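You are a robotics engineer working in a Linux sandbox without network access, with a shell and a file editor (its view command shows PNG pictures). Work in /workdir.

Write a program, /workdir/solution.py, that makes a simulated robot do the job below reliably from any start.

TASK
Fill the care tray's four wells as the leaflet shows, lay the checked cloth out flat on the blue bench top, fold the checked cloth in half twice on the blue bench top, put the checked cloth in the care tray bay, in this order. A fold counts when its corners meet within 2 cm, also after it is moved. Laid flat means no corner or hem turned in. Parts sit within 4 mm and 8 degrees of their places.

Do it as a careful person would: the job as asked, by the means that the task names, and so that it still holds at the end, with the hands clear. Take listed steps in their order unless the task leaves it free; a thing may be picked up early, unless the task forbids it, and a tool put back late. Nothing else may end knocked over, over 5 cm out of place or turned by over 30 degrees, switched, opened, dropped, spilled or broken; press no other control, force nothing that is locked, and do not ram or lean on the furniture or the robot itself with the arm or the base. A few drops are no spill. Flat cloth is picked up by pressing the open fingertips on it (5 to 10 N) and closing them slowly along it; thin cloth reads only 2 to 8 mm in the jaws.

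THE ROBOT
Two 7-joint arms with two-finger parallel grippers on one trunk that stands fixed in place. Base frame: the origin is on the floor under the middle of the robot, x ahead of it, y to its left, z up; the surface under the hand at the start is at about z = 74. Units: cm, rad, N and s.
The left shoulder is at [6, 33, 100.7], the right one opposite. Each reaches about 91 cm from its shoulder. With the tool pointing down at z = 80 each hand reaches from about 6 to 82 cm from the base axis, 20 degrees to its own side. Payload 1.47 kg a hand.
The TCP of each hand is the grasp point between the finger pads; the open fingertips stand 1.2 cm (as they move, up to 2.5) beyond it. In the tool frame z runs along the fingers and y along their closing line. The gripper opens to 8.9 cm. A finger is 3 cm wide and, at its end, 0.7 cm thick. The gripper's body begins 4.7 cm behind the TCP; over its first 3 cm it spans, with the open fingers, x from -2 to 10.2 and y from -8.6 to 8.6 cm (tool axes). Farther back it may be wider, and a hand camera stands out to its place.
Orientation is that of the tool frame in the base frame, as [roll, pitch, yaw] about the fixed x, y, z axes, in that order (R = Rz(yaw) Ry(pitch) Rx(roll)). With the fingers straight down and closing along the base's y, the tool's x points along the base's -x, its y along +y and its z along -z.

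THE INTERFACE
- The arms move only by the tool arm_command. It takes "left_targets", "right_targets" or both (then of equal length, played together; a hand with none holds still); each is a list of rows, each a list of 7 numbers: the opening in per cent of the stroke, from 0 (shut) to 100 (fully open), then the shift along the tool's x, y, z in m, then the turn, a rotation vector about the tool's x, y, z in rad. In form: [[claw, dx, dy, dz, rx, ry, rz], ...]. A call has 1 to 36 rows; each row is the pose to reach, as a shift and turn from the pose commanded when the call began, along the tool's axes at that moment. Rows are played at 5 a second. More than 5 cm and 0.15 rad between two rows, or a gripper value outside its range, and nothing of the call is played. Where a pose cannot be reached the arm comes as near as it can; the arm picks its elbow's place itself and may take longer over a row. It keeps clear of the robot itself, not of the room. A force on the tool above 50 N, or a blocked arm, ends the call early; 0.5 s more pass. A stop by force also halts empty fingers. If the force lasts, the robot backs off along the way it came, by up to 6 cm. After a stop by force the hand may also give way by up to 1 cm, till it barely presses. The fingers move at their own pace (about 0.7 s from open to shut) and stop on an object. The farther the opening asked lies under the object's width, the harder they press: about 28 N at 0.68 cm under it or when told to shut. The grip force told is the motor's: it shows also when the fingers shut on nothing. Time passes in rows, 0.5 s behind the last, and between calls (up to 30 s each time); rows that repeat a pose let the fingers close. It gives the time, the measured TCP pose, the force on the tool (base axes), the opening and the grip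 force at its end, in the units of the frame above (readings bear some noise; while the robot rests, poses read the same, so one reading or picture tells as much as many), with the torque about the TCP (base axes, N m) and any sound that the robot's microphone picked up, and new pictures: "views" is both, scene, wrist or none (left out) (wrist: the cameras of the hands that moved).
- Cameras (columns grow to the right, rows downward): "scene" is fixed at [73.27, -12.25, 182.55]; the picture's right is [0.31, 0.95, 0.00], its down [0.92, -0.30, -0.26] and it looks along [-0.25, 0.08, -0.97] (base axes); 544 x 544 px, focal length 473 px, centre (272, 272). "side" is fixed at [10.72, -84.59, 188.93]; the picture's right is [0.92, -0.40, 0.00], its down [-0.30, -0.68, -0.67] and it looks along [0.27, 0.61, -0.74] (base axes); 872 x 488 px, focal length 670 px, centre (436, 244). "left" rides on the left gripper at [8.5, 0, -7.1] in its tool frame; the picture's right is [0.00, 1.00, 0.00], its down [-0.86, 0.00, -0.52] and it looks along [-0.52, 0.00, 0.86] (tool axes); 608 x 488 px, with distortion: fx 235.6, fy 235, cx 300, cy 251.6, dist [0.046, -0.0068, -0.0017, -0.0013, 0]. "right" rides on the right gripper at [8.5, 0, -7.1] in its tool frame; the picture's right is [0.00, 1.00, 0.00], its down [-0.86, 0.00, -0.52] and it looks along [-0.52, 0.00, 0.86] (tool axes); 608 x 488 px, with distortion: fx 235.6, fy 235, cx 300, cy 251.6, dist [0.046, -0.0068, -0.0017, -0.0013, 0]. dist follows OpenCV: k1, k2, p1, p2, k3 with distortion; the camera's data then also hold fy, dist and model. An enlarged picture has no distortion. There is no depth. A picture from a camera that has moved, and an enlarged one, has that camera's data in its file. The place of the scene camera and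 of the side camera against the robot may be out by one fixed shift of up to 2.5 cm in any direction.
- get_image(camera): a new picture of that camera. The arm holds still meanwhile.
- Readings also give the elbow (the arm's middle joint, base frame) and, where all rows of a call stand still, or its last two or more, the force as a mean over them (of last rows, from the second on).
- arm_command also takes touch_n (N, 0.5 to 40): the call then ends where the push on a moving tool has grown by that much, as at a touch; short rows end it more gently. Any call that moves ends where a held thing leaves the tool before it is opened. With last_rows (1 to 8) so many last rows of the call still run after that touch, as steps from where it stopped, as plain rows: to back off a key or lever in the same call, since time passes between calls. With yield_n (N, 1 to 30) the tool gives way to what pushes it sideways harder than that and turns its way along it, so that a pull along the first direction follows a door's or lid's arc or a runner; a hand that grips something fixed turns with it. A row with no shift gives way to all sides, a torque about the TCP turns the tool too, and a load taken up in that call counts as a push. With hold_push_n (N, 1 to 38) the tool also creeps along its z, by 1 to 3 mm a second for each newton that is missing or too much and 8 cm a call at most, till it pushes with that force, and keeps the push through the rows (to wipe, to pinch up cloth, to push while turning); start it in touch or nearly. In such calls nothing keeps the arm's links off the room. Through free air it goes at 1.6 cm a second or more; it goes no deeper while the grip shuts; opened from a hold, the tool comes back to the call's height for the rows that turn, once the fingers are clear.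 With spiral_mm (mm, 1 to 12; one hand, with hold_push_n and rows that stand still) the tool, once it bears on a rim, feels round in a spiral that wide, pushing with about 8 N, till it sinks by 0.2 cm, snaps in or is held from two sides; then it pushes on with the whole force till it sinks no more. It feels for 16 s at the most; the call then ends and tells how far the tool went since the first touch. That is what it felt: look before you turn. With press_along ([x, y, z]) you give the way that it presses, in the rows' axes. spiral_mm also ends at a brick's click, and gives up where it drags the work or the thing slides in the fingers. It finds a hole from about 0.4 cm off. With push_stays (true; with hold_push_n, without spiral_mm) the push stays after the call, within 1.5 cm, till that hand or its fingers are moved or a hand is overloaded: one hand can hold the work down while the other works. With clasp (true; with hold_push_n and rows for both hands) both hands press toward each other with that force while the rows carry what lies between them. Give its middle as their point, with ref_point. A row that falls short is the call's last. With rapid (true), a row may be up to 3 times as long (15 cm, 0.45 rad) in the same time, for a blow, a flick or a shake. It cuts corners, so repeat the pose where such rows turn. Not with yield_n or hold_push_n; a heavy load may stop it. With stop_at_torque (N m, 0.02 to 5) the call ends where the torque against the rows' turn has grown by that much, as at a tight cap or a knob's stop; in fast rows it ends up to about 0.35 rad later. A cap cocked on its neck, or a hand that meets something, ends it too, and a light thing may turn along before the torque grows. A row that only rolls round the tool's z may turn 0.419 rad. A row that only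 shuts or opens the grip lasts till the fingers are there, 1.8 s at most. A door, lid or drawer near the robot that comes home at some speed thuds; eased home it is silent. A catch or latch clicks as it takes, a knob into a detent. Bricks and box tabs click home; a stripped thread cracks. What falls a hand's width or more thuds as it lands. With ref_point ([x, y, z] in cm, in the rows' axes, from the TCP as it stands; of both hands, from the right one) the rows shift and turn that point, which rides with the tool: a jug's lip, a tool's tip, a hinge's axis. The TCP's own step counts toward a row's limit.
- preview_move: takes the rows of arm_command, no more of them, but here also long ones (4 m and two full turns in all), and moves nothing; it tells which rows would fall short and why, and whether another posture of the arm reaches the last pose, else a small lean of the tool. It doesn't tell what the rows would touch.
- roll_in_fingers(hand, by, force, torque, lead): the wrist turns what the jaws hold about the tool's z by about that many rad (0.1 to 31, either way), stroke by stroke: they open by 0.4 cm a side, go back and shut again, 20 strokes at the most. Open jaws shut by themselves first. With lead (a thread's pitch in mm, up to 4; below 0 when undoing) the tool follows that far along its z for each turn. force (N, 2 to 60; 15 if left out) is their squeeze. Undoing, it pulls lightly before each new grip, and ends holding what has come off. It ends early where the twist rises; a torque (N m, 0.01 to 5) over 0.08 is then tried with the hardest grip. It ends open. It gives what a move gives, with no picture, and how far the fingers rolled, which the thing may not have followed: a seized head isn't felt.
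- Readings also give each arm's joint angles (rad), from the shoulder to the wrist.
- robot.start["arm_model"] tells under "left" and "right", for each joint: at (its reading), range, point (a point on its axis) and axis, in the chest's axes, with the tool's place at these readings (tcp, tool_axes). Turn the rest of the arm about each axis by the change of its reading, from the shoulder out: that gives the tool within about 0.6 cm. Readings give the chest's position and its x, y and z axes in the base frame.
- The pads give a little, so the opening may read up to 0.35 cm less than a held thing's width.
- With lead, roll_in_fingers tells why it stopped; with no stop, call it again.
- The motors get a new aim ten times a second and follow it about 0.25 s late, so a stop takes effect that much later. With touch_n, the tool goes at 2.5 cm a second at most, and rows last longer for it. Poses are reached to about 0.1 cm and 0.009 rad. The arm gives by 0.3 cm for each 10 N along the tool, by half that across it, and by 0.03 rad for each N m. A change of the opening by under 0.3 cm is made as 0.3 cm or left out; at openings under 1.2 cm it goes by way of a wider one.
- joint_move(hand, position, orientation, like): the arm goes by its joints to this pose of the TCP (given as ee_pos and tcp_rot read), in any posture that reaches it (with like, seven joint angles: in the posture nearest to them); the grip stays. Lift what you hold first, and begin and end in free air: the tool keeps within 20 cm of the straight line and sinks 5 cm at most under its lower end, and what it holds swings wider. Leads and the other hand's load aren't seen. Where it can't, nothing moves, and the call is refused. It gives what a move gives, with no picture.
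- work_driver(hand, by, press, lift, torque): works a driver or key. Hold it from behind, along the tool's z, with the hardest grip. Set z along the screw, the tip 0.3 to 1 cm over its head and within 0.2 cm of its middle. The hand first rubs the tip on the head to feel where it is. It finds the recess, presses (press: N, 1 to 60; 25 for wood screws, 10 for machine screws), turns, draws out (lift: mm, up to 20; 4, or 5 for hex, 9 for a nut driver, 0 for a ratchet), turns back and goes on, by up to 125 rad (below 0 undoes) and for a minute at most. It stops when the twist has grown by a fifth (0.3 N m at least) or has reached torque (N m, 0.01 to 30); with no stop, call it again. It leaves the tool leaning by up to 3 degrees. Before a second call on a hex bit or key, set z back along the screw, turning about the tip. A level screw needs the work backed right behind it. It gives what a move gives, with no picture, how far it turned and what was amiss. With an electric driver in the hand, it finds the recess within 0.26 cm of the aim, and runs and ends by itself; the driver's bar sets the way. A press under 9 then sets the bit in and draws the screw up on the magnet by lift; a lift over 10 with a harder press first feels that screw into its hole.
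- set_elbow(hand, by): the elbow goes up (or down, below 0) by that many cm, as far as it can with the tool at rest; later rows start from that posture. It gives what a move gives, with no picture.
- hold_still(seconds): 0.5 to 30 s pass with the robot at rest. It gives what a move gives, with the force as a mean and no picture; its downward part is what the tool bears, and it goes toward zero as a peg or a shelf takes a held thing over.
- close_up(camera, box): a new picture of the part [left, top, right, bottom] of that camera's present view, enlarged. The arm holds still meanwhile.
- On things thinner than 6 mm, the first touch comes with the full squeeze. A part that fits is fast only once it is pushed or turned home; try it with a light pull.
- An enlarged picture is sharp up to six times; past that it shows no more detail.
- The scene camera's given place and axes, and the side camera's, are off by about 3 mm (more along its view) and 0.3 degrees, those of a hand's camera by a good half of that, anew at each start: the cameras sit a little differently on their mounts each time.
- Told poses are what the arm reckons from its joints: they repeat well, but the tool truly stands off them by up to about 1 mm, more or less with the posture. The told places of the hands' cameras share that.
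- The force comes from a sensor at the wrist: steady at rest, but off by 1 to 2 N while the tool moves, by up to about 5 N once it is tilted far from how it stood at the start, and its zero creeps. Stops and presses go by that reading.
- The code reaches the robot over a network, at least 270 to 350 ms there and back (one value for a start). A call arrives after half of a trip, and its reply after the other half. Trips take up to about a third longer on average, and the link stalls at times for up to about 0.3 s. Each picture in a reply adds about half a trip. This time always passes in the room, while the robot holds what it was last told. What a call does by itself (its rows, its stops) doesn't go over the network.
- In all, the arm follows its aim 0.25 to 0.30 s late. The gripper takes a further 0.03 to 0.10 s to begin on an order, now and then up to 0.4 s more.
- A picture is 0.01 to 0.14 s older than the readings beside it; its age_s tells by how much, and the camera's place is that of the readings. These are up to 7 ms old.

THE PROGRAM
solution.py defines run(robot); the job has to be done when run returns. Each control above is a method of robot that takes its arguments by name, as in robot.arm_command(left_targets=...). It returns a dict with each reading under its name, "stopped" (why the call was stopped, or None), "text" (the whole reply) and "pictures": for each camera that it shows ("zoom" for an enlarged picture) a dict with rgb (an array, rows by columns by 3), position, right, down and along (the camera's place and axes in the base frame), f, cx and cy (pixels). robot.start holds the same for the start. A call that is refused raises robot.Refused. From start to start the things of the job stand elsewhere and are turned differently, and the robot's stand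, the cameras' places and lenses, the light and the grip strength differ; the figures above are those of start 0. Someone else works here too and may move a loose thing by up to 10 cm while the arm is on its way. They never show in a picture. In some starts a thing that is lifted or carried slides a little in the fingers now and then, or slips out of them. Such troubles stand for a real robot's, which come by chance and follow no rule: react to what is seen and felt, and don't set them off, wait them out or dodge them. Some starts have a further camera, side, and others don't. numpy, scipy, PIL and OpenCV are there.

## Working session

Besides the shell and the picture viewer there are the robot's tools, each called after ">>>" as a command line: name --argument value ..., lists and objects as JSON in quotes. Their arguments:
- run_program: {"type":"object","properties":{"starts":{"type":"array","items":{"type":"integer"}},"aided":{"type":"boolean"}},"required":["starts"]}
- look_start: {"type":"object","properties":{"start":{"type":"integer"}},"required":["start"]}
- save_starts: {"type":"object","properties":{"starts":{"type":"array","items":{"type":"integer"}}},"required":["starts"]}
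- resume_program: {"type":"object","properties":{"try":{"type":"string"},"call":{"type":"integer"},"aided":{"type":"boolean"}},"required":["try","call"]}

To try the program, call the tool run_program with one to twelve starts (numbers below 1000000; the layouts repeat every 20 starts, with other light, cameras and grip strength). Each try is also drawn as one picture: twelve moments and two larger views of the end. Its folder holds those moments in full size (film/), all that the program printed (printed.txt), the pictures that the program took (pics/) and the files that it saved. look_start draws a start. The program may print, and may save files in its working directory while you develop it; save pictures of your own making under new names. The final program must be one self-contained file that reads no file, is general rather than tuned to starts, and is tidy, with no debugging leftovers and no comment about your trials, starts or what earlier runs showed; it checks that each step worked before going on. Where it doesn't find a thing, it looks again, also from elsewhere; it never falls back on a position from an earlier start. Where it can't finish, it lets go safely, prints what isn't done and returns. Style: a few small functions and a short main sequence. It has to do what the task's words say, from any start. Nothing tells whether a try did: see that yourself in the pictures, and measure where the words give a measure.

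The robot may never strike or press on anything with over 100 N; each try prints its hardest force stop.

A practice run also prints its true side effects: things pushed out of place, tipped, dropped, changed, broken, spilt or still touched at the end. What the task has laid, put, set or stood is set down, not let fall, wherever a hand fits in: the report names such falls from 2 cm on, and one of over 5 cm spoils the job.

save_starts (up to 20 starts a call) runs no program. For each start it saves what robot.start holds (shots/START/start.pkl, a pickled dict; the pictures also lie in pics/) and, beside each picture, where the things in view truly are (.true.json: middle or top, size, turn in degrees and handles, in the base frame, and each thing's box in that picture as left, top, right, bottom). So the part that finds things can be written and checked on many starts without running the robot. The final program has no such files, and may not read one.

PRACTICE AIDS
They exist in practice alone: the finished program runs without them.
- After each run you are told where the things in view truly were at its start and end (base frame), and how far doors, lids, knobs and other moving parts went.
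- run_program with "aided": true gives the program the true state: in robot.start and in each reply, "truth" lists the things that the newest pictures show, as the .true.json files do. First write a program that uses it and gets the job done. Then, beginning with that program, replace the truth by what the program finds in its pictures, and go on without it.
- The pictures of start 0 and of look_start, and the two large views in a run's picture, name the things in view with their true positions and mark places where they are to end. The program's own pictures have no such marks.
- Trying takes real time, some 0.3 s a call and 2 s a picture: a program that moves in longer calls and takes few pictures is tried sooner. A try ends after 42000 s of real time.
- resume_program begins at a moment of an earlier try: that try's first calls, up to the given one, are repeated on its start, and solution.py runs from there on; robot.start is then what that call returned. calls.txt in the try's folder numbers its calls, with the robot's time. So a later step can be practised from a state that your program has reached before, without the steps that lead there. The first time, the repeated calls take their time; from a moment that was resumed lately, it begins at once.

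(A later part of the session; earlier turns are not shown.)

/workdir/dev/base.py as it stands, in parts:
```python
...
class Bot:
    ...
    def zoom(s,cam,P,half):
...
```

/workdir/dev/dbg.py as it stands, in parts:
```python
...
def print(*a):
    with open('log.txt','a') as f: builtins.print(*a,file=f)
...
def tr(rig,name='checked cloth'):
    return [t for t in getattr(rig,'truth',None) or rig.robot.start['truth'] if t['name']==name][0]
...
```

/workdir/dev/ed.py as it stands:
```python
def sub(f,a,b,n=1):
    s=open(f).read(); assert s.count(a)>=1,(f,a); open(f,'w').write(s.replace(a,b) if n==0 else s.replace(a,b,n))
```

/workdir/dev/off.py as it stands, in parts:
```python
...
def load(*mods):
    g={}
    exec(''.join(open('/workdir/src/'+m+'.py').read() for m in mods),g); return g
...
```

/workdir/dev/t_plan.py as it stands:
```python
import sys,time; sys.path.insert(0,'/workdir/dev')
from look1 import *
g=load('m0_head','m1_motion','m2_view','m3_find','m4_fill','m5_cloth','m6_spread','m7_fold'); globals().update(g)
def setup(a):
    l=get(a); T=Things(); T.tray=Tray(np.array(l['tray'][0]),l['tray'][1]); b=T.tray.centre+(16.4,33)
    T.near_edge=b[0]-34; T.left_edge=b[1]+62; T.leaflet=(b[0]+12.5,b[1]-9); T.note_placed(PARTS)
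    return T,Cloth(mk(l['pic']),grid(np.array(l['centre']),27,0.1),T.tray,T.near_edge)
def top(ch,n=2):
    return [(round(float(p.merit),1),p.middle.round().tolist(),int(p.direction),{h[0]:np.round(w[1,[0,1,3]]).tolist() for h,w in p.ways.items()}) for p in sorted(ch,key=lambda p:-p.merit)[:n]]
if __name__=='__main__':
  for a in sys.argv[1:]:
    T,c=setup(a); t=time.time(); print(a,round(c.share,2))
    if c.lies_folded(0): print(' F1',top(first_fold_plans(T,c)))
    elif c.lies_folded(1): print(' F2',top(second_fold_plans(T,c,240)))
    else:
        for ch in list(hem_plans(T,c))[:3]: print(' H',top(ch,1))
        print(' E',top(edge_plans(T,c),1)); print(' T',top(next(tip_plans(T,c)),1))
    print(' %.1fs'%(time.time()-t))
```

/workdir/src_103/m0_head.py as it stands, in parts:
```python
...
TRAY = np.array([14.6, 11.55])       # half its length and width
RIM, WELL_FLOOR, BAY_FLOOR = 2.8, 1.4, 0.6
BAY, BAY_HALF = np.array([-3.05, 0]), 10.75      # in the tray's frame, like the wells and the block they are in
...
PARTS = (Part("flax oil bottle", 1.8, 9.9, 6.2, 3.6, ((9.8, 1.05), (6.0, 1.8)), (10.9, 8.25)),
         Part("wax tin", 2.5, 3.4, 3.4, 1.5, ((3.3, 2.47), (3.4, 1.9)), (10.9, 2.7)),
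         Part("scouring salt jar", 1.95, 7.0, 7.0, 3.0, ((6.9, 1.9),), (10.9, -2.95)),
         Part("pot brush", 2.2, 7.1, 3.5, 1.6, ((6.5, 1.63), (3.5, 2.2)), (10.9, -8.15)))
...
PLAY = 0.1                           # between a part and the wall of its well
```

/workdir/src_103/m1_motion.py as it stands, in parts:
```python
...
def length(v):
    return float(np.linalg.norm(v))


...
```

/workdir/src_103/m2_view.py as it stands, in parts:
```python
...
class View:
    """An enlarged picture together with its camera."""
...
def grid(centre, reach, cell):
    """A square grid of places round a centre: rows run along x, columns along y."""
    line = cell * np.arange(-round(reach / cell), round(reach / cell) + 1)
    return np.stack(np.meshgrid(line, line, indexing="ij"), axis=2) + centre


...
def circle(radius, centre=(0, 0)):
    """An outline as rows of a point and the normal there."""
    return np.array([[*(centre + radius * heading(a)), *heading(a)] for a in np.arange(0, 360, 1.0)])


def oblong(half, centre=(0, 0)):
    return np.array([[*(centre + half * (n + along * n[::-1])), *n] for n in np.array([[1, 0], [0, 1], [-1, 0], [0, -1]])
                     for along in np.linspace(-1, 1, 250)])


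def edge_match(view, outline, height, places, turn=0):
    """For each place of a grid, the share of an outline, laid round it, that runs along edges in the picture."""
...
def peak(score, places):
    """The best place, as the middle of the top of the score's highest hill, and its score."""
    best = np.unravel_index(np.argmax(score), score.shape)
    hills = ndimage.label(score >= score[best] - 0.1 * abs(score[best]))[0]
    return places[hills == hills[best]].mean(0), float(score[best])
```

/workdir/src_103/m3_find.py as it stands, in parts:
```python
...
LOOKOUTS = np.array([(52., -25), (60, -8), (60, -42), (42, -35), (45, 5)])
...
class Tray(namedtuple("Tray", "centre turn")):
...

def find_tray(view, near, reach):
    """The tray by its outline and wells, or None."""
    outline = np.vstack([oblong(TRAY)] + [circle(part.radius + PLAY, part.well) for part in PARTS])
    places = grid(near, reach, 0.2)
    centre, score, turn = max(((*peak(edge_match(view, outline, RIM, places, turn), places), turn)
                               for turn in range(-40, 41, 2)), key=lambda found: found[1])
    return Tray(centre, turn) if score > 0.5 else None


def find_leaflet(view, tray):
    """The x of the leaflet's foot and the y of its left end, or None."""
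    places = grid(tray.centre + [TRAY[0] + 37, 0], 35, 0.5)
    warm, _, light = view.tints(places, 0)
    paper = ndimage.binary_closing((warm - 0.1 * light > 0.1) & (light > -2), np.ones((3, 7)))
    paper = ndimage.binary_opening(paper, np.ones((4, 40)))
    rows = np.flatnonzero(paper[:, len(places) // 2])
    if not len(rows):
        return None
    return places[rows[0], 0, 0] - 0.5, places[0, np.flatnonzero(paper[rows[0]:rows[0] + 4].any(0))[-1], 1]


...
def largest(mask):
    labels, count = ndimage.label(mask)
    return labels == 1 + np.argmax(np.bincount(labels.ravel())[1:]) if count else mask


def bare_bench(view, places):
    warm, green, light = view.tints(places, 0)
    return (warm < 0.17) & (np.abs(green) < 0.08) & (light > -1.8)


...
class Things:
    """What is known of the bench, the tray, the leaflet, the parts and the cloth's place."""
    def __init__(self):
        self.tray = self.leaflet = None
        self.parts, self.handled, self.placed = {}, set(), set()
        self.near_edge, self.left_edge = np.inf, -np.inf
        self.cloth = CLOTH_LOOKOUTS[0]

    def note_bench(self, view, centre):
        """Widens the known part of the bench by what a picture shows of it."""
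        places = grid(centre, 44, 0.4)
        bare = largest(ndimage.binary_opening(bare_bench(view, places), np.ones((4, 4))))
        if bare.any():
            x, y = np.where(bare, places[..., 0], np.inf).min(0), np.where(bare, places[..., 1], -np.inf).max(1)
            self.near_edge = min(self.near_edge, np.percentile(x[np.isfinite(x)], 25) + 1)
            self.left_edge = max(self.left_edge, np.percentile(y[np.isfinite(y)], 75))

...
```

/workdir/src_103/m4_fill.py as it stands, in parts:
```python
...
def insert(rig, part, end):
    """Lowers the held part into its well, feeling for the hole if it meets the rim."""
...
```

View /workdir/view/a.png

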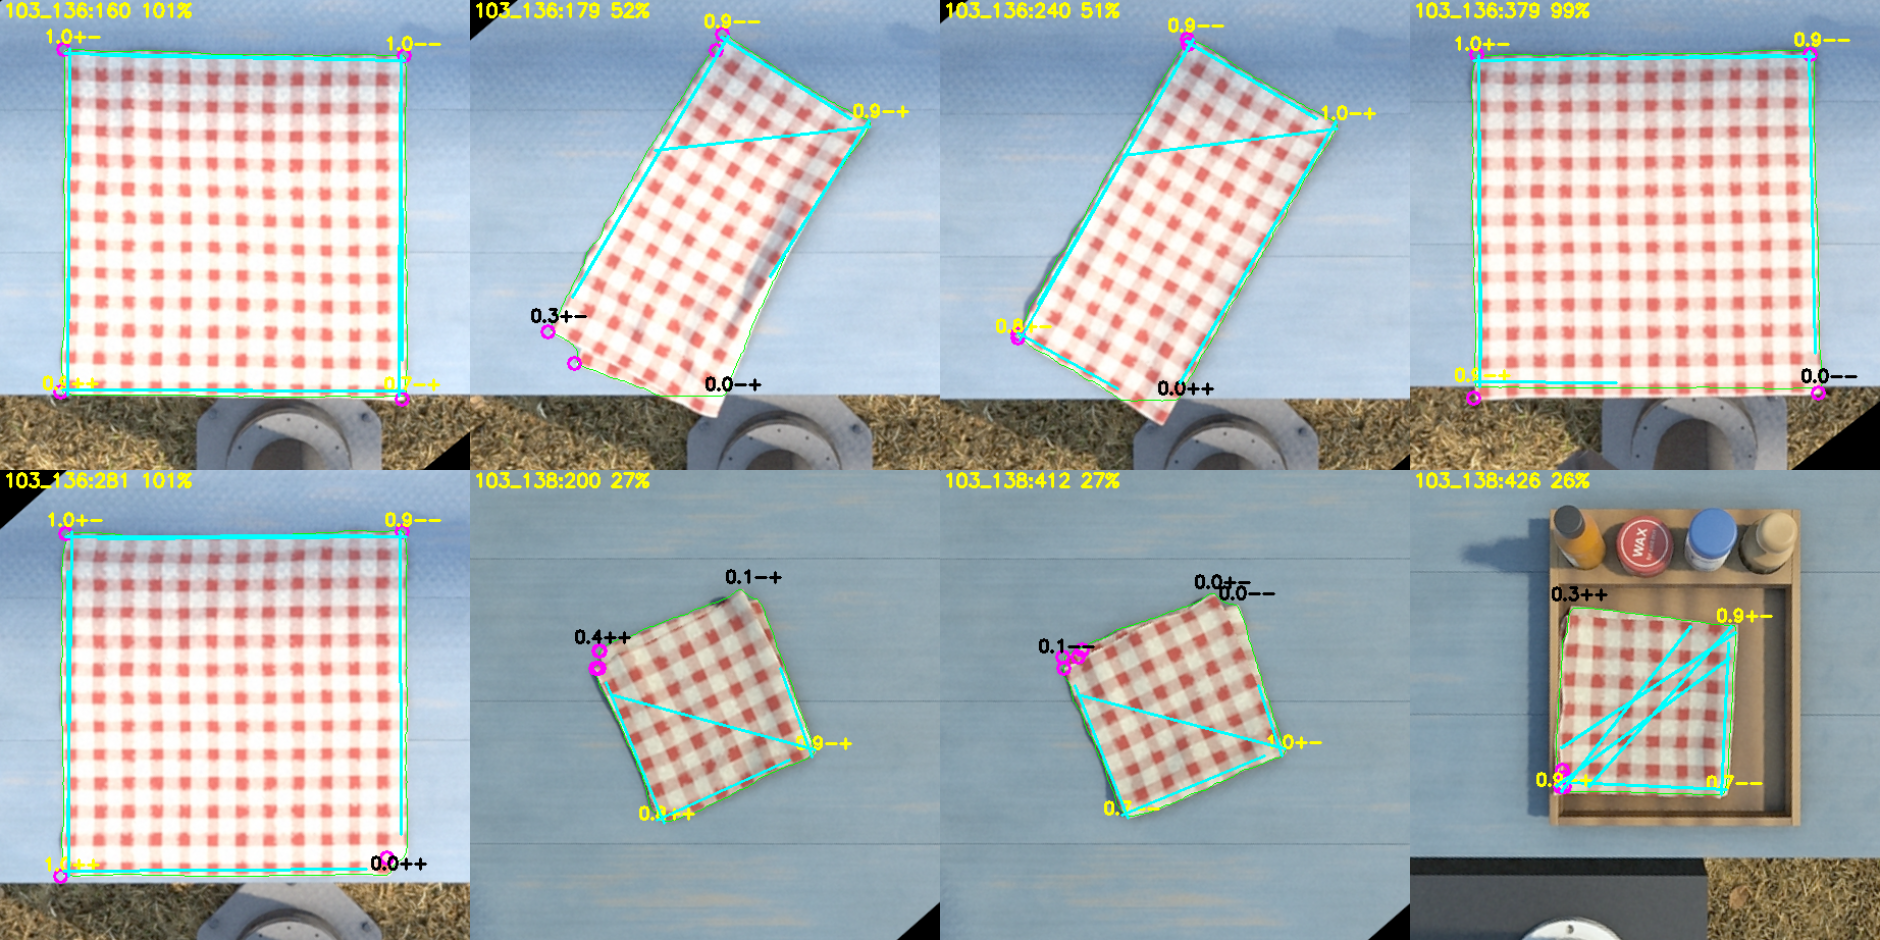

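```bash
cd /workdir && sed -n 140,217p src/m3_find.py; sed -n 1,75p src/m4_fill.py; cat dev/look1.py | head -24
```

```text
        """For the bench, the bay and the block of wells: its height, and how well a part could rest on each place."""
        free = np.ones(places.shape[:2])
        for other, lie in self.others(part).items():
            free *= np.linalg.norm(places - lie.xy, axis=2) > other.radius + part.radius - 1
        bench = ramp(disc_mean(bare_bench(view, places), part.radius + 3, cell_of(places), part.radius + 0.5), 0.1, 0.4)
        bench *= self.tray.distance(places) > part.radius - 1
        bench *= (places[..., 0] < self.leaflet[0] - 1) | (places[..., 1] > self.leaflet[1] + 2)
        if np.ptp(places[..., 0]) > 30:
            bench *= ndimage.binary_erosion(bench_top(view, places), iterations=5)
        bay = self.tray.distance(places, BAY, BAY_HALF) < 0.5 - part.radius
        block = (self.tray.distance(places) < 0) & (self.tray.distance(places, BAY, BAY_HALF) > 0)
        on_wood = free * (0.65 if part is BRUSH else 0.85)
        return (0, free * bench), (BAY_FLOOR, on_wood * bay), (RIM, on_wood * block)

    def find_part(self, view, part, near, reach, standing=False, to_beat=0.5):
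        """Notes where a part is and returns how well it shows there, or 0.

        A part that has been in the hand may have fallen anywhere."""
        places = grid(near, reach, 0.2)
        footings = self.footings(view, part, places)
        guesses = [(*footing, None) for footing in footings[:3 if part in self.handled else 1]]
        if part in self.handled and not standing:
            guesses += [(*footing, fallen) for footing in footings[:2] for fallen in range(0, 360, 15 if reach > 15 else 6)]
        best = 0
        for base, footing, fallen in guesses:
            if footing.max() > max(best, to_beat):
                xy, score = peak(footing * likeness(view, part, places, base, fallen), places)
                if score > max(best, to_beat):
                    best, self.parts[part] = score, Lie(xy, base, fallen)
        if DEBUG: print('   find', part.name, best and (np.round(self.parts[part].xy, 1), *self.parts[part][1:]), round(best, 2))
        return best

    def room(self, points, part=None):
        """How far each set of points stays from everything but the given part."""
        xy, height = points[..., :2], points[..., 2]
        foot, end = self.leaflet
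        tray = np.maximum(self.tray.distance(xy), -self.tray.distance(xy, BAY, BAY_HALF))
        gaps = [np.maximum(tray, height - RIM),
                np.max([foot + 0.36 * height - xy[..., 0], xy[..., 1] - end, height - 27], axis=0)]
        for other, lie in self.others(part).items():
            radius = other.radius if lie.fallen is None else other.height / 2
            gaps.append(np.maximum(np.linalg.norm(xy - lie.xy, axis=-1) - radius, height - lie.base - other.height))
        return np.min(gaps, axis=(0, -1))

    def free_bench(self, xy):
        """How far places lie within the free part of the bench."""
        foot, end = self.leaflet
        return np.min([xy[..., 0] - self.near_edge, self.left_edge - xy[..., 1], self.tray.distance(xy),
                       xy[..., 1] - self.tray.centre[1], np.maximum(foot - xy[..., 0], xy[..., 1] - end)], axis=0)


def rise(rig, hand, height):
    if rig.at(hand)[2] < height - 1:
        rig.move({hand: [rig.shifted(hand, up=height - rig.at(hand)[2])]})


def survey(rig, things, first=0):
    """Finds the tray, the leaflet and the loose parts, from as many places as it takes."""
    rise(rig, "right", 20)
    things.tray = things.leaflet = None
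    things.parts, views = {}, []
    sure = {part: 0.5 for part in (TIN, JAR, BOTTLE, BRUSH) if part not in things.placed}
    for lookout in np.roll(LOOKOUTS, -first, axis=0):
        rig.swing("right", vantage(lookout, 34, 0, 100, 31))
        views.append((snapshot(rig, "right", lookout, 44), lookout))
        things.note_bench(*views[-1])
        things.tray = things.tray or find_tray(*views[-1], 30)
        things.leaflet = things.leaflet or things.tray and find_leaflet(views[-1][0], things.tray)
        if things.leaflet:
            things.note_placed([])
            for (view, centre), part in product(views, sure):
                if sure[part] < 0.8:
                    sure[part] = max(sure[part], things.find_part(view, part, centre, 44, to_beat=sure[part]))
            views = []
            if all(score >= 0.8 for score in sure.values()):
                break
    if not things.leaflet:
        raise Trouble("the tray and its leaflet are not to be seen")


# ---------------------------------------------------------------- filling the wells

HOVER = 10.0         # the fingertips' height over what the camera measures


def jaws(width):
    return float(np.clip(100 * width / STROKE, 0, 100))


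def hand_points(s):
    """Points on the outside of the fingers, the gripper's body, the wrist and the camera at a spot."""
    half = s[4] * STROKE / 200
    fingers = [(x, side * (half + out), z) for x in (-1.5, 0, 1.5) for side in (-1, 1)
               for out, z in ((0.7, 2.3), (1.2, 0), (2.2, -2.3))]
    body = [(x, y * (half + 4.2), -4.7) for x in (-2, 2, 6, 10.5) for y in np.linspace(-1, 1, 7)]
    wrist = [(*(5 * heading(angle)), z) for angle in range(0, 360, 45) for z in (-11, -17, -23)]
    camera = list(product((8.5, 12), (-2, 2), (-8, -11)))
    position, axes = tool_pose(s)
    return position - [0, 0, BENCH_Z] + np.array(fingers + body + wrist + camera) @ axes.T


def plan_grasp(things, part):
    """The grasp with the most room round the hand and the part square in the jaws.

    A fallen part is taken with the fingers leaning toward its foot, so that it can be stood up."""
    xy, base, fallen = things.parts[part]
    outward = bearing("right", xy)
    if fallen is None:
        choices = [spot(xy, base + part.hold, outward + turn, jaws(2 * part.radius + 1.6))
                   for turn in range(-160, 161, 10)]
    else:
        xy = xy + (0.7 * part.body - part.height / 2) * heading(fallen)
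        yaws = outward + np.clip(wrap(np.array([fallen, fallen + 180]) - outward), -165, 165)
        choices = [spot(xy, base + 1, yaw, jaws(2 * part.radius + 2), -lean * heading(fallen))
                   for yaw, lean in ((yaws[0], 28), (yaws[0], 16), (yaws[0], 0), (yaws[1], 0))]

    def merit(s):
        liking = -0.002 * abs(s[3] + 90) if fallen is None else -0.03 * s[5:] @ heading(fallen)
        return min(things.room(hand_points(s), part), 2) - 0.15 * abs(s[5:] @ heading(s[3] + 90)) + liking

    return max((reaching("right", s) for s in choices), key=merit)


def hover(rig, s, height):
    """Takes the right hand high over the parts to a spot at that height."""
    goal = s.copy()
    goal[2] = height
    rise(rig, "right", RIM + HOVER)
    if not rig.move({"right": [goal]}, step=4.5, rest=1):
        rise(rig, "right", 20)
        rig.swing("right", spot(SHOULDER["right"][:2] + 40 * heading(bearing("right", s)), 22, s[3], s[4]))
        rig.move({"right": [goal]}, rest=1)


def measure(view, rounds, base, near, reach, to_beat=0.4):
    """The exact middle of something round, or None."""
    places = grid(near, reach, 0.03)
    centre, score = peak(rounds_match(view, rounds, base, places), places)
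    if DEBUG: print('   measure', np.round(centre, 2), round(score, 2))
    return centre if score > to_beat else None


def sight_well(rig, things, part, yaw=-90):
    """The middle of a part's well, seen from straight over it."""
    for _ in range(3):
        well = things.tray.place(part.well)
        hover(rig, spot(well, 0, things.tray.turn + yaw, 80), RIM + HOVER)
        seen = measure(snapshot(rig, "right", well, 6, RIM), [(RIM, part.radius + PLAY)], 0, well, 1.2)
        if seen is not None:
            return seen
        survey(rig, things)
    raise Trouble(f"the well of the {part.name} is not to be seen")

import sys; sys.path.insert(0,'/workdir/dev')
from t_cloth import *
def mk(d):
    v=View.__new__(View); v.__dict__.update(d); v.rgb=v.rgb.astype(np.float32); return v
def get(a):
    r,c=a.split(':'); r=r.replace('_','_start')
    return [l for l in pickle.load(open(f'/workdir/runs/{r}/looks.pkl','rb')) if l['call']==int(c)][0]
if __name__=='__main__':
    ims=[]; cols=int(sys.argv[1]); w=int(sys.argv[2])
    for a in sys.argv[3:]:
        l=get(a); ims.append(draw(mk(l['pic']),np.array(l['centre']),23,a,l['true'],l.get('tray',((0,-200),0))))
    sheet(ims,cols,w)
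```

```bash
cd /workdir && sed -n 1,106p src/m2_view.py; ls runs/103_start138/pics | tail -24 | tr '\n' ' '
```

```text
# ---------------------------------------------------------------- looking

def tints(rgb):
    red, green, blue = np.moveaxis(np.log(rgb + 6), -1, 0)
    return np.stack([red - blue, green - (red + blue) / 2, (red + green + blue) / 3], axis=-1)


def ramp(values, low, high):
    """Rises from 0 at low to 1 at high."""
    return np.clip((values - low) / (high - low), 0, 1)


class View:
    """An enlarged picture together with its camera."""

    def __init__(self, picture, shift=(0, 0, 0)):
        self.rgb = picture["rgb"].astype(np.float32)
        self.eye = np.array(picture["position"]) - [0, 0, BENCH_Z] + shift
        self.axes = np.array([picture[name] for name in ("right", "down", "along")])
        self.focus, self.middle = picture["f"], np.array([picture["cx"], picture["cy"]])
        seen = tints(self.rgb[::4, ::4]).reshape(-1, 3)
        plain = (np.abs(seen[:, 1]) < 0.09) & (seen[:, 2] > 3.3)
        blue = seen[plain & (seen[:, 0] < np.clip(np.median(seen[:, 0]) + 0.08, -0.03, 0.2))]
        self.bench = np.median(blue if len(blue) else seen, axis=0)

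    def colours(self, xy, height):
        """The colours seen at a grid of places; black where the picture ends."""
        points = np.concatenate([xy, np.broadcast_to(height, xy.shape[:2])[..., None]], axis=2)
        local = (points - self.eye) @ self.axes.T
        pixels = self.middle + self.focus * local[..., :2] / np.maximum(local[..., 2:], 1e-3) - 0.5
        return cv2.remap(self.rgb, pixels.astype(np.float32), None, cv2.INTER_LINEAR)

    def tints(self, xy, height):
        """Warmth, greenness and lightness at a grid of places, each against the bench's."""
        return np.moveaxis(tints(self.colours(xy, height)) - self.bench, 2, 0)


def grid(centre, reach, cell):
    """A square grid of places round a centre: rows run along x, columns along y."""
    line = cell * np.arange(-round(reach / cell), round(reach / cell) + 1)
    return np.stack(np.meshgrid(line, line, indexing="ij"), axis=2) + centre


def cell_of(places):
    return places[1, 0, 0] - places[0, 0, 0]


def snapshot(rig, hand, centre, reach, height=0):
    """An enlarged picture of a round patch, from where the hand is."""
    position, axes = rig.pose(hand)
    rim = np.array([[*(centre + reach * heading(a)), BENCH_Z + height] for a in range(0, 360, 15)])
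    local = ((rim - position) @ axes - LENS) @ LENS_AXES.T
    lens = rig.robot.start["pictures"][hand]
    pixels = [lens["cx"], lens["cy"]] + lens["f"] * local[:, :2] / np.maximum(local[:, 2:], 1)
    size = np.array(lens["rgb"].shape[1::-1])
    box = np.r_[np.clip(pixels.min(0), 0, size - 40), np.clip(pixels.max(0), 40, size)]
    picture = rig.call("close_up", camera=hand, box=box.astype(int).tolist())["pictures"]["zoom"]
    return View(picture, axes @ rig.lens_error[hand])


def vantage(xy, height, yaw, grip, tilt=0):
    """The spot that puts a hand's camera straight over a place; a tilt turns it to face down."""
    s = spot(xy, height, yaw, grip, tilt * heading(yaw))
    position, axes = tool_pose(s)
    s[:2] += xy - (position + axes @ LENS)[:2]
    return s


def circle(radius, centre=(0, 0)):
    """An outline as rows of a point and the normal there."""
    return np.array([[*(centre + radius * heading(a)), *heading(a)] for a in np.arange(0, 360, 1.0)])


def oblong(half, centre=(0, 0)):
    return np.array([[*(centre + half * (n + along * n[::-1])), *n] for n in np.array([[1, 0], [0, 1], [-1, 0], [0, -1]])
                     for along in np.linspace(-1, 1, 250)])


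def edge_match(view, outline, height, places, turn=0):
    """For each place of a grid, the share of an outline, laid round it, that runs along edges in the picture."""
    outline = turned(outline.reshape(-1, 2), turn).reshape(-1, 4)
    cell = cell_of(places)
    margin = int(np.abs(outline[:, :2]).max() / cell) + 4
    wider = grid(places.mean((0, 1)), (len(places) // 2 + margin) * cell, cell)
    tones = np.log(cv2.GaussianBlur(view.colours(wider, height), (0, 0), 1) + 6)
    tones += 1.5 * (tones - tones.mean(2, keepdims=True))
    gx, gy = np.gradient(tones, axis=(0, 1))
    tensor = np.stack([gx * gx, gx * gy, gy * gy]).mean(3)
    tensor /= tensor[0] + tensor[2] + 0.04 ** 2
    nx, ny = outline[:, 2:].T
    rows, columns = np.round(outline[:, :2].T / cell).astype(int) + margin
    score = 0
    for layer, weights in zip(tensor, (nx * nx - ny * ny, 4 * nx * ny, ny * ny - nx * nx)):
        kernel = np.zeros((2 * margin + 1,) * 2, np.float32)
        np.add.at(kernel, (rows, columns), weights / len(outline))
        score = score + cv2.matchTemplate(layer, kernel, cv2.TM_CCORR)
    return score


def peak(score, places):
    """The best place, as the middle of the top of the score's highest hill, and its score."""
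    best = np.unravel_index(np.argmax(score), score.shape)
    hills = ndimage.label(score >= score[best] - 0.1 * abs(score[best]))[0]
    return places[hills == hills[best]].mean(0), float(score[best])
515_zoom.json 515_zoom.png 519_zoom.json 519_zoom.png 522_zoom.json 522_zoom.png 524_zoom.json 524_zoom.png 526_zoom.json 526_zoom.png 528_zoom.json 528_zoom.png 530_zoom.json 530_zoom.png 534_zoom.json 534_zoom.png 537_zoom.json 537_zoom.png 539_zoom.json 539_zoom.png 541_zoom.json 541_zoom.png 543_zoom.json 543_zoom.png 
```

```bash
cd /workdir && cat runs/103_start138/pics/543_zoom.json; cat > dev/t_sv.py <<'EOF'
from t_plan import *
import json,glob,re
from PIL import Image
B={0:(53,5),1:(53,5),2:(63,10),12:(63,10),3:(58,0),6:(58,0),7:(58,0),4:(68,10),13:(68,10),15:(68,10),5:(68,-10),8:(73,0),9:(68,5),10:(68,-5),16:(68,-5),11:(53,0),14:(58,-5),17:(63,0),18:(53,-10),19:(58,10)}
def surveys(*runs):
    for r in runs:
      for d in sorted(glob.glob(f'/workdir/runs/{r}*')):
        n=int(d.split('start')[1]); fs=sorted(glob.glob(d+'/pics/*zoom.json'),key=lambda f:int(f.split('/')[-1].split('_')[0]))
        for f in fs:
            j=json.load(open(f)); p=np.array(j['position']); i=np.argmin(np.linalg.norm(LOOKOUTS-p[:2],axis=1))
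            if length(LOOKOUTS[i]-p[:2])<0.7 and abs(j['right'][0])<0.03 and p[2]>110:
                j['rgb']=np.array(Image.open(f[:-4]+'png').convert('RGB')); yield n,int(f.split('/')[-1].split('_')[0]),View(j),LOOKOUTS[i],np.array(B[n%20])
def find2(view,near,reach,placed):
    shapes=[(np.vstack([oblong(TRAY),oblong(np.full(2,BAY_HALF),BAY)]),RIM,3)]
    shapes+=[(circle(p.rounds[0][1],p.well),WELL_FLOOR+p.rounds[0][0],1) if p in placed else (circle(p.radius+PLAY,p.well),RIM,1) for p in PARTS]
    places=grid(near,reach,0.2)
    sc=sum(w*edge_match(view,o,h,places,0) for o,h,w in shapes)/7
    return sc,places
def find1(view,near,reach,placed,bay):
    outline=np.vstack([oblong(TRAY)]+[oblong(np.full(2,BAY_HALF),BAY)]*bay+[circle(p.radius+PLAY,p.well) for p in PARTS if not(bay and p in placed)])
    places=grid(near,reach,0.2); return edge_match(view,outline,RIM,places,0),places
if __name__=='__main__':
  R=[]
  for n,i,v,c,b in surveys('096','103'):
    placed=PARTS if i>190 else ()
    row=[n,i]
    for sc,pl in (find1(v,c,30,placed,0),find1(v,c,30,placed,1),find2(v,c,30,placed)):
        d=np.linalg.norm(pl-b-(-16.4,-33),axis=2); row+=[sc[d<.5].max(),sc[d>.7].max()]
    R.append(row)
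  R=np.array(R); np.set_printoptions(precision=2,suppress=True)
  for late in (0,1):
    S=R[(R[:,1]>190)==late]; print(len(S))
    for k in (2,4,6): print('  min true %.2f'%S[:,k].min(),'margins',np.sort(S[:,k]-S[:,k+1])[:6])
EOF
python3 dev/t_sv.py
```

```text
{"position": [44.96, 5.05, 120.5], "right": [-0.0021, -1.0, 0.0015], "down": [-1.0, 0.0021, -0.0002], "along": [0.0002, -0.0015, -1.0], "f": 264.5, "cx": 305.2, "cy": 245.3, "age_s": 0.025}Traceback (most recent call last):
  File "/workdir/dev/t_sv.py", line 28, in <module>
    d=np.linalg.norm(pl-b-(-16.4,-33),axis=2); row+=[sc[d<.5].max(),sc[d>.7].max()]
                                                     ~~~~~~~~~~~~^^
    return umr_maximum(a, axis, None, out, keepdims, initial, where)
ValueError: zero-size array to reduction operation maximum which has no identity
```

```bash
cd /workdir && sed -i 's/^    placed=PARTS if i>190 else ()/    if np.abs(b+(-16.4,-33)-c).max()>29: continue\n    placed=PARTS if i>190 else ()/' dev/t_sv.py && python3 dev/t_sv.py
```

```text
41
  min true 0.52 margins [0.04 0.05 0.06 0.06 0.07 0.08]
  min true 0.57 margins [0.   0.01 0.05 0.06 0.06 0.07]
  min true 0.52 margins [0.01 0.02 0.05 0.05 0.06 0.07]
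34
  min true 0.43 margins [-0.    0.01  0.01  0.02  0.02  0.03]
  min true 0.58 margins [-0.09 -0.05 -0.01 -0.01 -0.    0.03]
  min true 0.59 margins [0.03 0.04 0.07 0.09 0.1  0.12]
```

```bash
cd /workdir && cat > dev/t_sv2.py <<'EOF'
from t_sv import *
R=[];E=[]
def edge(view,centre):
    places = grid(centre, 44, 0.4)
    bare = largest(ndimage.binary_opening(bare_bench(view, places), np.ones((4, 4))))
    x=np.where(bare, places[..., 0], np.inf).min(0); x=x[np.isfinite(x)]
    sup=(np.abs(x[:,None]-x)<0.5).sum(1)*0.4
    return np.percentile(x,25),x[np.argmax(sup)],sup.max()
for n,i,v,c,b in surveys('096','103'):
    E.append([n,i,*(np.array(edge(v,c))-[b[0]-34.5,b[0]-34.5,0])])
    if np.abs(b+(-16.4,-33)-c).max()>29: continue
    placed=PARTS if i>190 else (); pl=grid(c,30,0.2)
    o=edge_match(v,oblong(TRAY),RIM,pl); bay=edge_match(v,oblong(np.full(2,BAY_HALF),BAY),RIM,pl)
    w=np.mean([edge_match(v,circle(p.rounds[0][1],p.well),WELL_FLOOR+p.rounds[0][0],pl) if p in placed else edge_match(v,circle(p.radius+PLAY,p.well),RIM,pl) for p in PARTS],axis=0)
    d=np.linalg.norm(pl-b-(-16.4,-33),axis=2); row=[n,i]
    for sc in (.4*o+.6*w,.3*o+.15*bay+.55*w,.25*o+.75*w): row+=[sc[d<.5].max(),sc[d>1.1].max(),d.ravel()[sc.argmax()]]
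    R.append(row)
R=np.array(R); np.set_printoptions(precision=2,suppress=True,linewidth=200)
for late in (0,1):
    S=R[(R[:,1]>190)==late]; print(len(S))
    for k in (2,5,8): print('  min true %.2f'%S[:,k].min(),'margins',np.sort(S[:,k]-S[:,k+1])[:6],'err',np.sort(S[:,k+2])[-3:])
for d in sorted(glob.glob('/workdir/runs/096*')+glob.glob('/workdir/runs/103*')+glob.glob('/workdir/runs/084*')):
    n=int(d.split('start')[1]); b=B[n%20]
    for l in pickle.load(open(d+'/looks.pkl','rb')): E.append([n,1000+l['call'],*(np.array(edge(mk(l['pic']),np.array(l['centre'])))-[b[0]-34.5,b[0]-34.5,0])])
E=np.array(E)
for n in np.unique(E[:,0]):
    S=E[E[:,0]==n]; print(int(n),'first %.1f %.1f'%tuple(S[0,2:4]),'min %.1f %.1f'%(S[:,2].min(),S[:,3].min()),'sup %.0f'%S[np.argmin(S[:,3]),4],end=' | ')
EOF
python3 dev/t_sv2.py
```

```text
41
  min true 0.51 margins [0.06 0.1  0.1  0.13 0.14 0.17] err [0.45 0.45 0.45]
  min true 0.53 margins [0.08 0.09 0.1  0.11 0.12 0.15] err [0.45 0.45 0.45]
  min true 0.47 margins [0.05 0.1  0.1  0.13 0.13 0.13] err [0.45 0.45 0.45]
34
  min true 0.60 margins [0.14 0.17 0.2  0.28 0.29 0.29] err [0.45 0.45 0.45]
  min true 0.60 margins [0.12 0.17 0.18 0.23 0.26 0.27] err [0.45 0.45 0.45]
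  min true 0.56 margins [0.15 0.17 0.2  0.27 0.31 0.31] err [0.45 0.45 0.45]
92 first 1.7 0.1 min -0.4 -0.5 sup 53 | 93 first -0.1 -0.5 min -0.6 -0.5 sup 38 | 94 first 0.0 0.0 min -0.5 -0.5 sup 72 | 95 first -0.4 0.0 min -0.5 -0.4 sup 75 | 96 first -0.3 0.1 min -0.8 -0.7 sup 62 | 97 first -0.4 -0.4 min -0.7 -0.6 sup 51 | 98 first 0.1 0.1 min -0.2 -0.0 sup 50 | 99 first -0.4 -0.4 min -0.4 -0.4 sup 37 | 100 first -0.4 0.0 min -0.5 -0.2 sup 32 | 101 first 1.6 1.6 min -0.5 -0.4 sup 7 | 102 first -0.0 0.4 min -0.8 -1.0 sup 49 | 103 first -0.1 -0.1 min -0.5 -0.4 sup 45 | 104 first -0.7 -0.3 min -0.7 -0.7 sup 38 | 105 first -0.3 -0.3 min -0.7 -0.4 sup 57 | 106 first -0.3 -0.3 min -0.6 -0.5 sup 68 | 107 first 0.1 0.1 min -0.5 -0.7 sup 48 | 108 first -0.5 -0.9 min -1.3 -0.9 sup 55 | 109 first -0.3 -0.3 min -0.6 -0.8 sup 42 | 110 first -0.3 -0.3 min -0.4 -0.6 sup 44 | 111 first -0.1 -0.1 min -0.5 -0.1 sup 73 | 112 first -0.1 -0.1 min -0.5 -0.6 sup 50 | 113 first 0.1 -0.3 min -0.3 -0.3 sup 45 | 114 first 0.1 0.1 min -8.9 -0.3 sup 46 | 115 first -0.3 -0.3 min -0.4 -0.7 sup 43 | 116 first -0.3 -0.3 min -0.6 -0.5 sup 55 | 117 first -0.5 -0.1 min -0.6 -0.5 sup 42 | 118 first -0.9 -0.9 min -1.0 -0.9 sup 43 | 119 first 0.1 0.1 min -0.5 -0.2 sup 56 | 120 first -0.5 -0.1 min -0.7 -0.5 sup 45 | 121 first -0.1 -0.1 min -0.5 -0.1 sup 48 | 122 first -0.1 -0.1 min -0.5 -0.5 sup 50 | 123 first 0.1 0.1 min -0.7 -0.5 sup 72 | 124 first -0.3 -0.3 min -0.7 -0.5 sup 33 | 129 first -0.3 -0.3 min -0.5 -0.4 sup 76 | 136 first -0.3 -0.7 min -2.4 -0.7 sup 53 | 138 first -0.9 -0.5 min -14.7 -15.1 sup 64 | 
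```

```bash
cd /workdir && cat > /tmp/e7.py <<'EOF'
import sys; sys.path.insert(0,'dev')
from ed import sub
f='src/m3_find.py'
s=open(f).read(); a=s.index('def find_tray('); b=s.index('def find_leaflet(')
s=s[:a]+'''def find_tray(view, near, placed):
    """The tray by its outline, its empty wells and the tops of the parts placed in the others, or None."""
    shapes = [(oblong(TRAY), RIM, 0.4)]
    for part in PARTS:
        height, radius = part.rounds[0] if part in placed else (RIM - WELL_FLOOR, part.radius + PLAY)
        shapes.append((circle(radius, part.well), WELL_FLOOR + height, 0.15))
    places = grid(near, 30, 0.2)

    def match(turn):
        return peak(sum(weight * edge_match(view, shape, height, places, turn) for shape, height, weight in shapes), places)

    centre, score, turn = max(((*match(turn), turn) for turn in range(-40, 41, 2)), key=lambda found: found[1])
    return Tray(centre, turn) if score > 0.47 else None


'''+s[b:]
open(f,'w').write(s)
sub(f,"find_tray(*views[-1], 30)","find_tray(*views[-1], things.placed)")
sub(f,"        self.near_edge, self.left_edge = np.inf, -np.inf\n","        self.near_edge, self.left_edge, self.near_ends = np.inf, -np.inf, []\n")
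sub(f,'"""Widens the known part of the bench by what a picture shows of it."""','"""Adds what a picture shows of the bench. Its near edge is where it is most often seen to end."""')
sub(f,"            self.near_edge = min(self.near_edge, np.percentile(x[np.isfinite(x)], 25) + 1)\n",
"""            self.near_ends = ends = np.sort(np.r_[self.near_ends, x[np.isfinite(x)]])
            self.near_edge = 0.7 + ends[np.argmax(ends.searchsorted(ends + 0.5) - ends.searchsorted(ends - 0.5))]
""")
EOF
python3 /tmp/e7.py; cat > dev/t_sv3.py <<'EOF'
from t_sv import *
T={}; bad=0; t=time.process_time(); k=0
for n,i,v,c,b in surveys('103','096'):
    th=T.setdefault(n,Things()); th.note_bench(v,c); tr=find_tray(v,c,PARTS if i>190 else ()); k+=1
    e=th.near_edge-b[0]+34.5
    if tr is None or length(tr.centre-b-(-16.4,-33))>0.5 or tr.turn or abs(e-.5)>.5: print(n,i,c,b,tr and ((tr.centre-b-(-16.4,-33)).round(1),tr.turn),round(e,1))
print(k,(time.process_time()-t)/k)
EOF
python3 dev/t_sv3.py; python3 dev/look1.py 6 320 103_129:183 103_129:205 103_129:222 103_129:244 103_129:261 103_129:279 103_129:297 103_129:317 103_129:372 103_129:390 103_129:408 103_129:426 103_129:437 103_129:455 103_129:509 103_129:526 103_129:548 103_129:566
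```

```text
114 10 [ 60. -42.] [58 -5] (array([-0.1,  0. ]), 0) 2.4
136 7 [60. -8.] [68 -5] (array([0.1, 0.2]), -2) 0.0
138 5 [ 52. -25.] [ 53 -10] (array([-0.2, -0.1]), 0) -0.2
138 8 [60. -8.] [ 53 -10] None -0.2
138 10 [ 60. -42.] [ 53 -10] (array([-0.2, -0.1]), 0) 3.0
138 507 [60. -8.] [ 53 -10] None 0.2
138 513 [45.  5.] [ 53 -10] None 0.2
138 522 [60. -8.] [ 53 -10] None 0.2
138 528 [45.  5.] [ 53 -10] None 0.2
138 537 [60. -8.] [ 53 -10] None 0.2
138 543 [45.  5.] [ 53 -10] None 0.2
105 273 [60. -8.] [ 68 -10] None 0.4
108 5 [ 52. -25.] [73  0] (array([-0.4,  0.2]), 0) -0.2
108 313 [ 52. -25.] [73  0] (array([-0.4,  0.2]), 0) -0.2
118 5 [ 52. -25.] [ 53 -10] (array([-0.2, -0.2]), 0) -0.2
118 492 [ 52. -25.] [ 53 -10] (array([-0.2, -0.2]), 0) -0.2
118 494 [60. -8.] [ 53 -10] None -0.2
118 496 [ 60. -42.] [ 53 -10] (array([ 0. , -0.3]), 0) -0.2
86 5.840661727430233Traceback (most recent call last):
  File "/workdir/dev/look1.py", line 11, in <module>
    l=get(a); ims.append(draw(mk(l['pic']),np.array(l['centre']),23,a,l['true'],l.get('tray',((0,-200),0))))
  File "/workdir/dev/look1.py", line 7, in get
    return [l for l in pickle.load(open(f'/workdir/runs/{r}/looks.pkl','rb')) if l['call']==int(c)][0]
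           ~~~~~~~~~~~~~~~~~~~~~~~~~~~~~~~~~~~~~~~~~~~~~~~~~~~~~~~~~~~~~~~~~~~~~~~~~~~~~~~~~~~~~~~~^^^
IndexError: list index out of range
```

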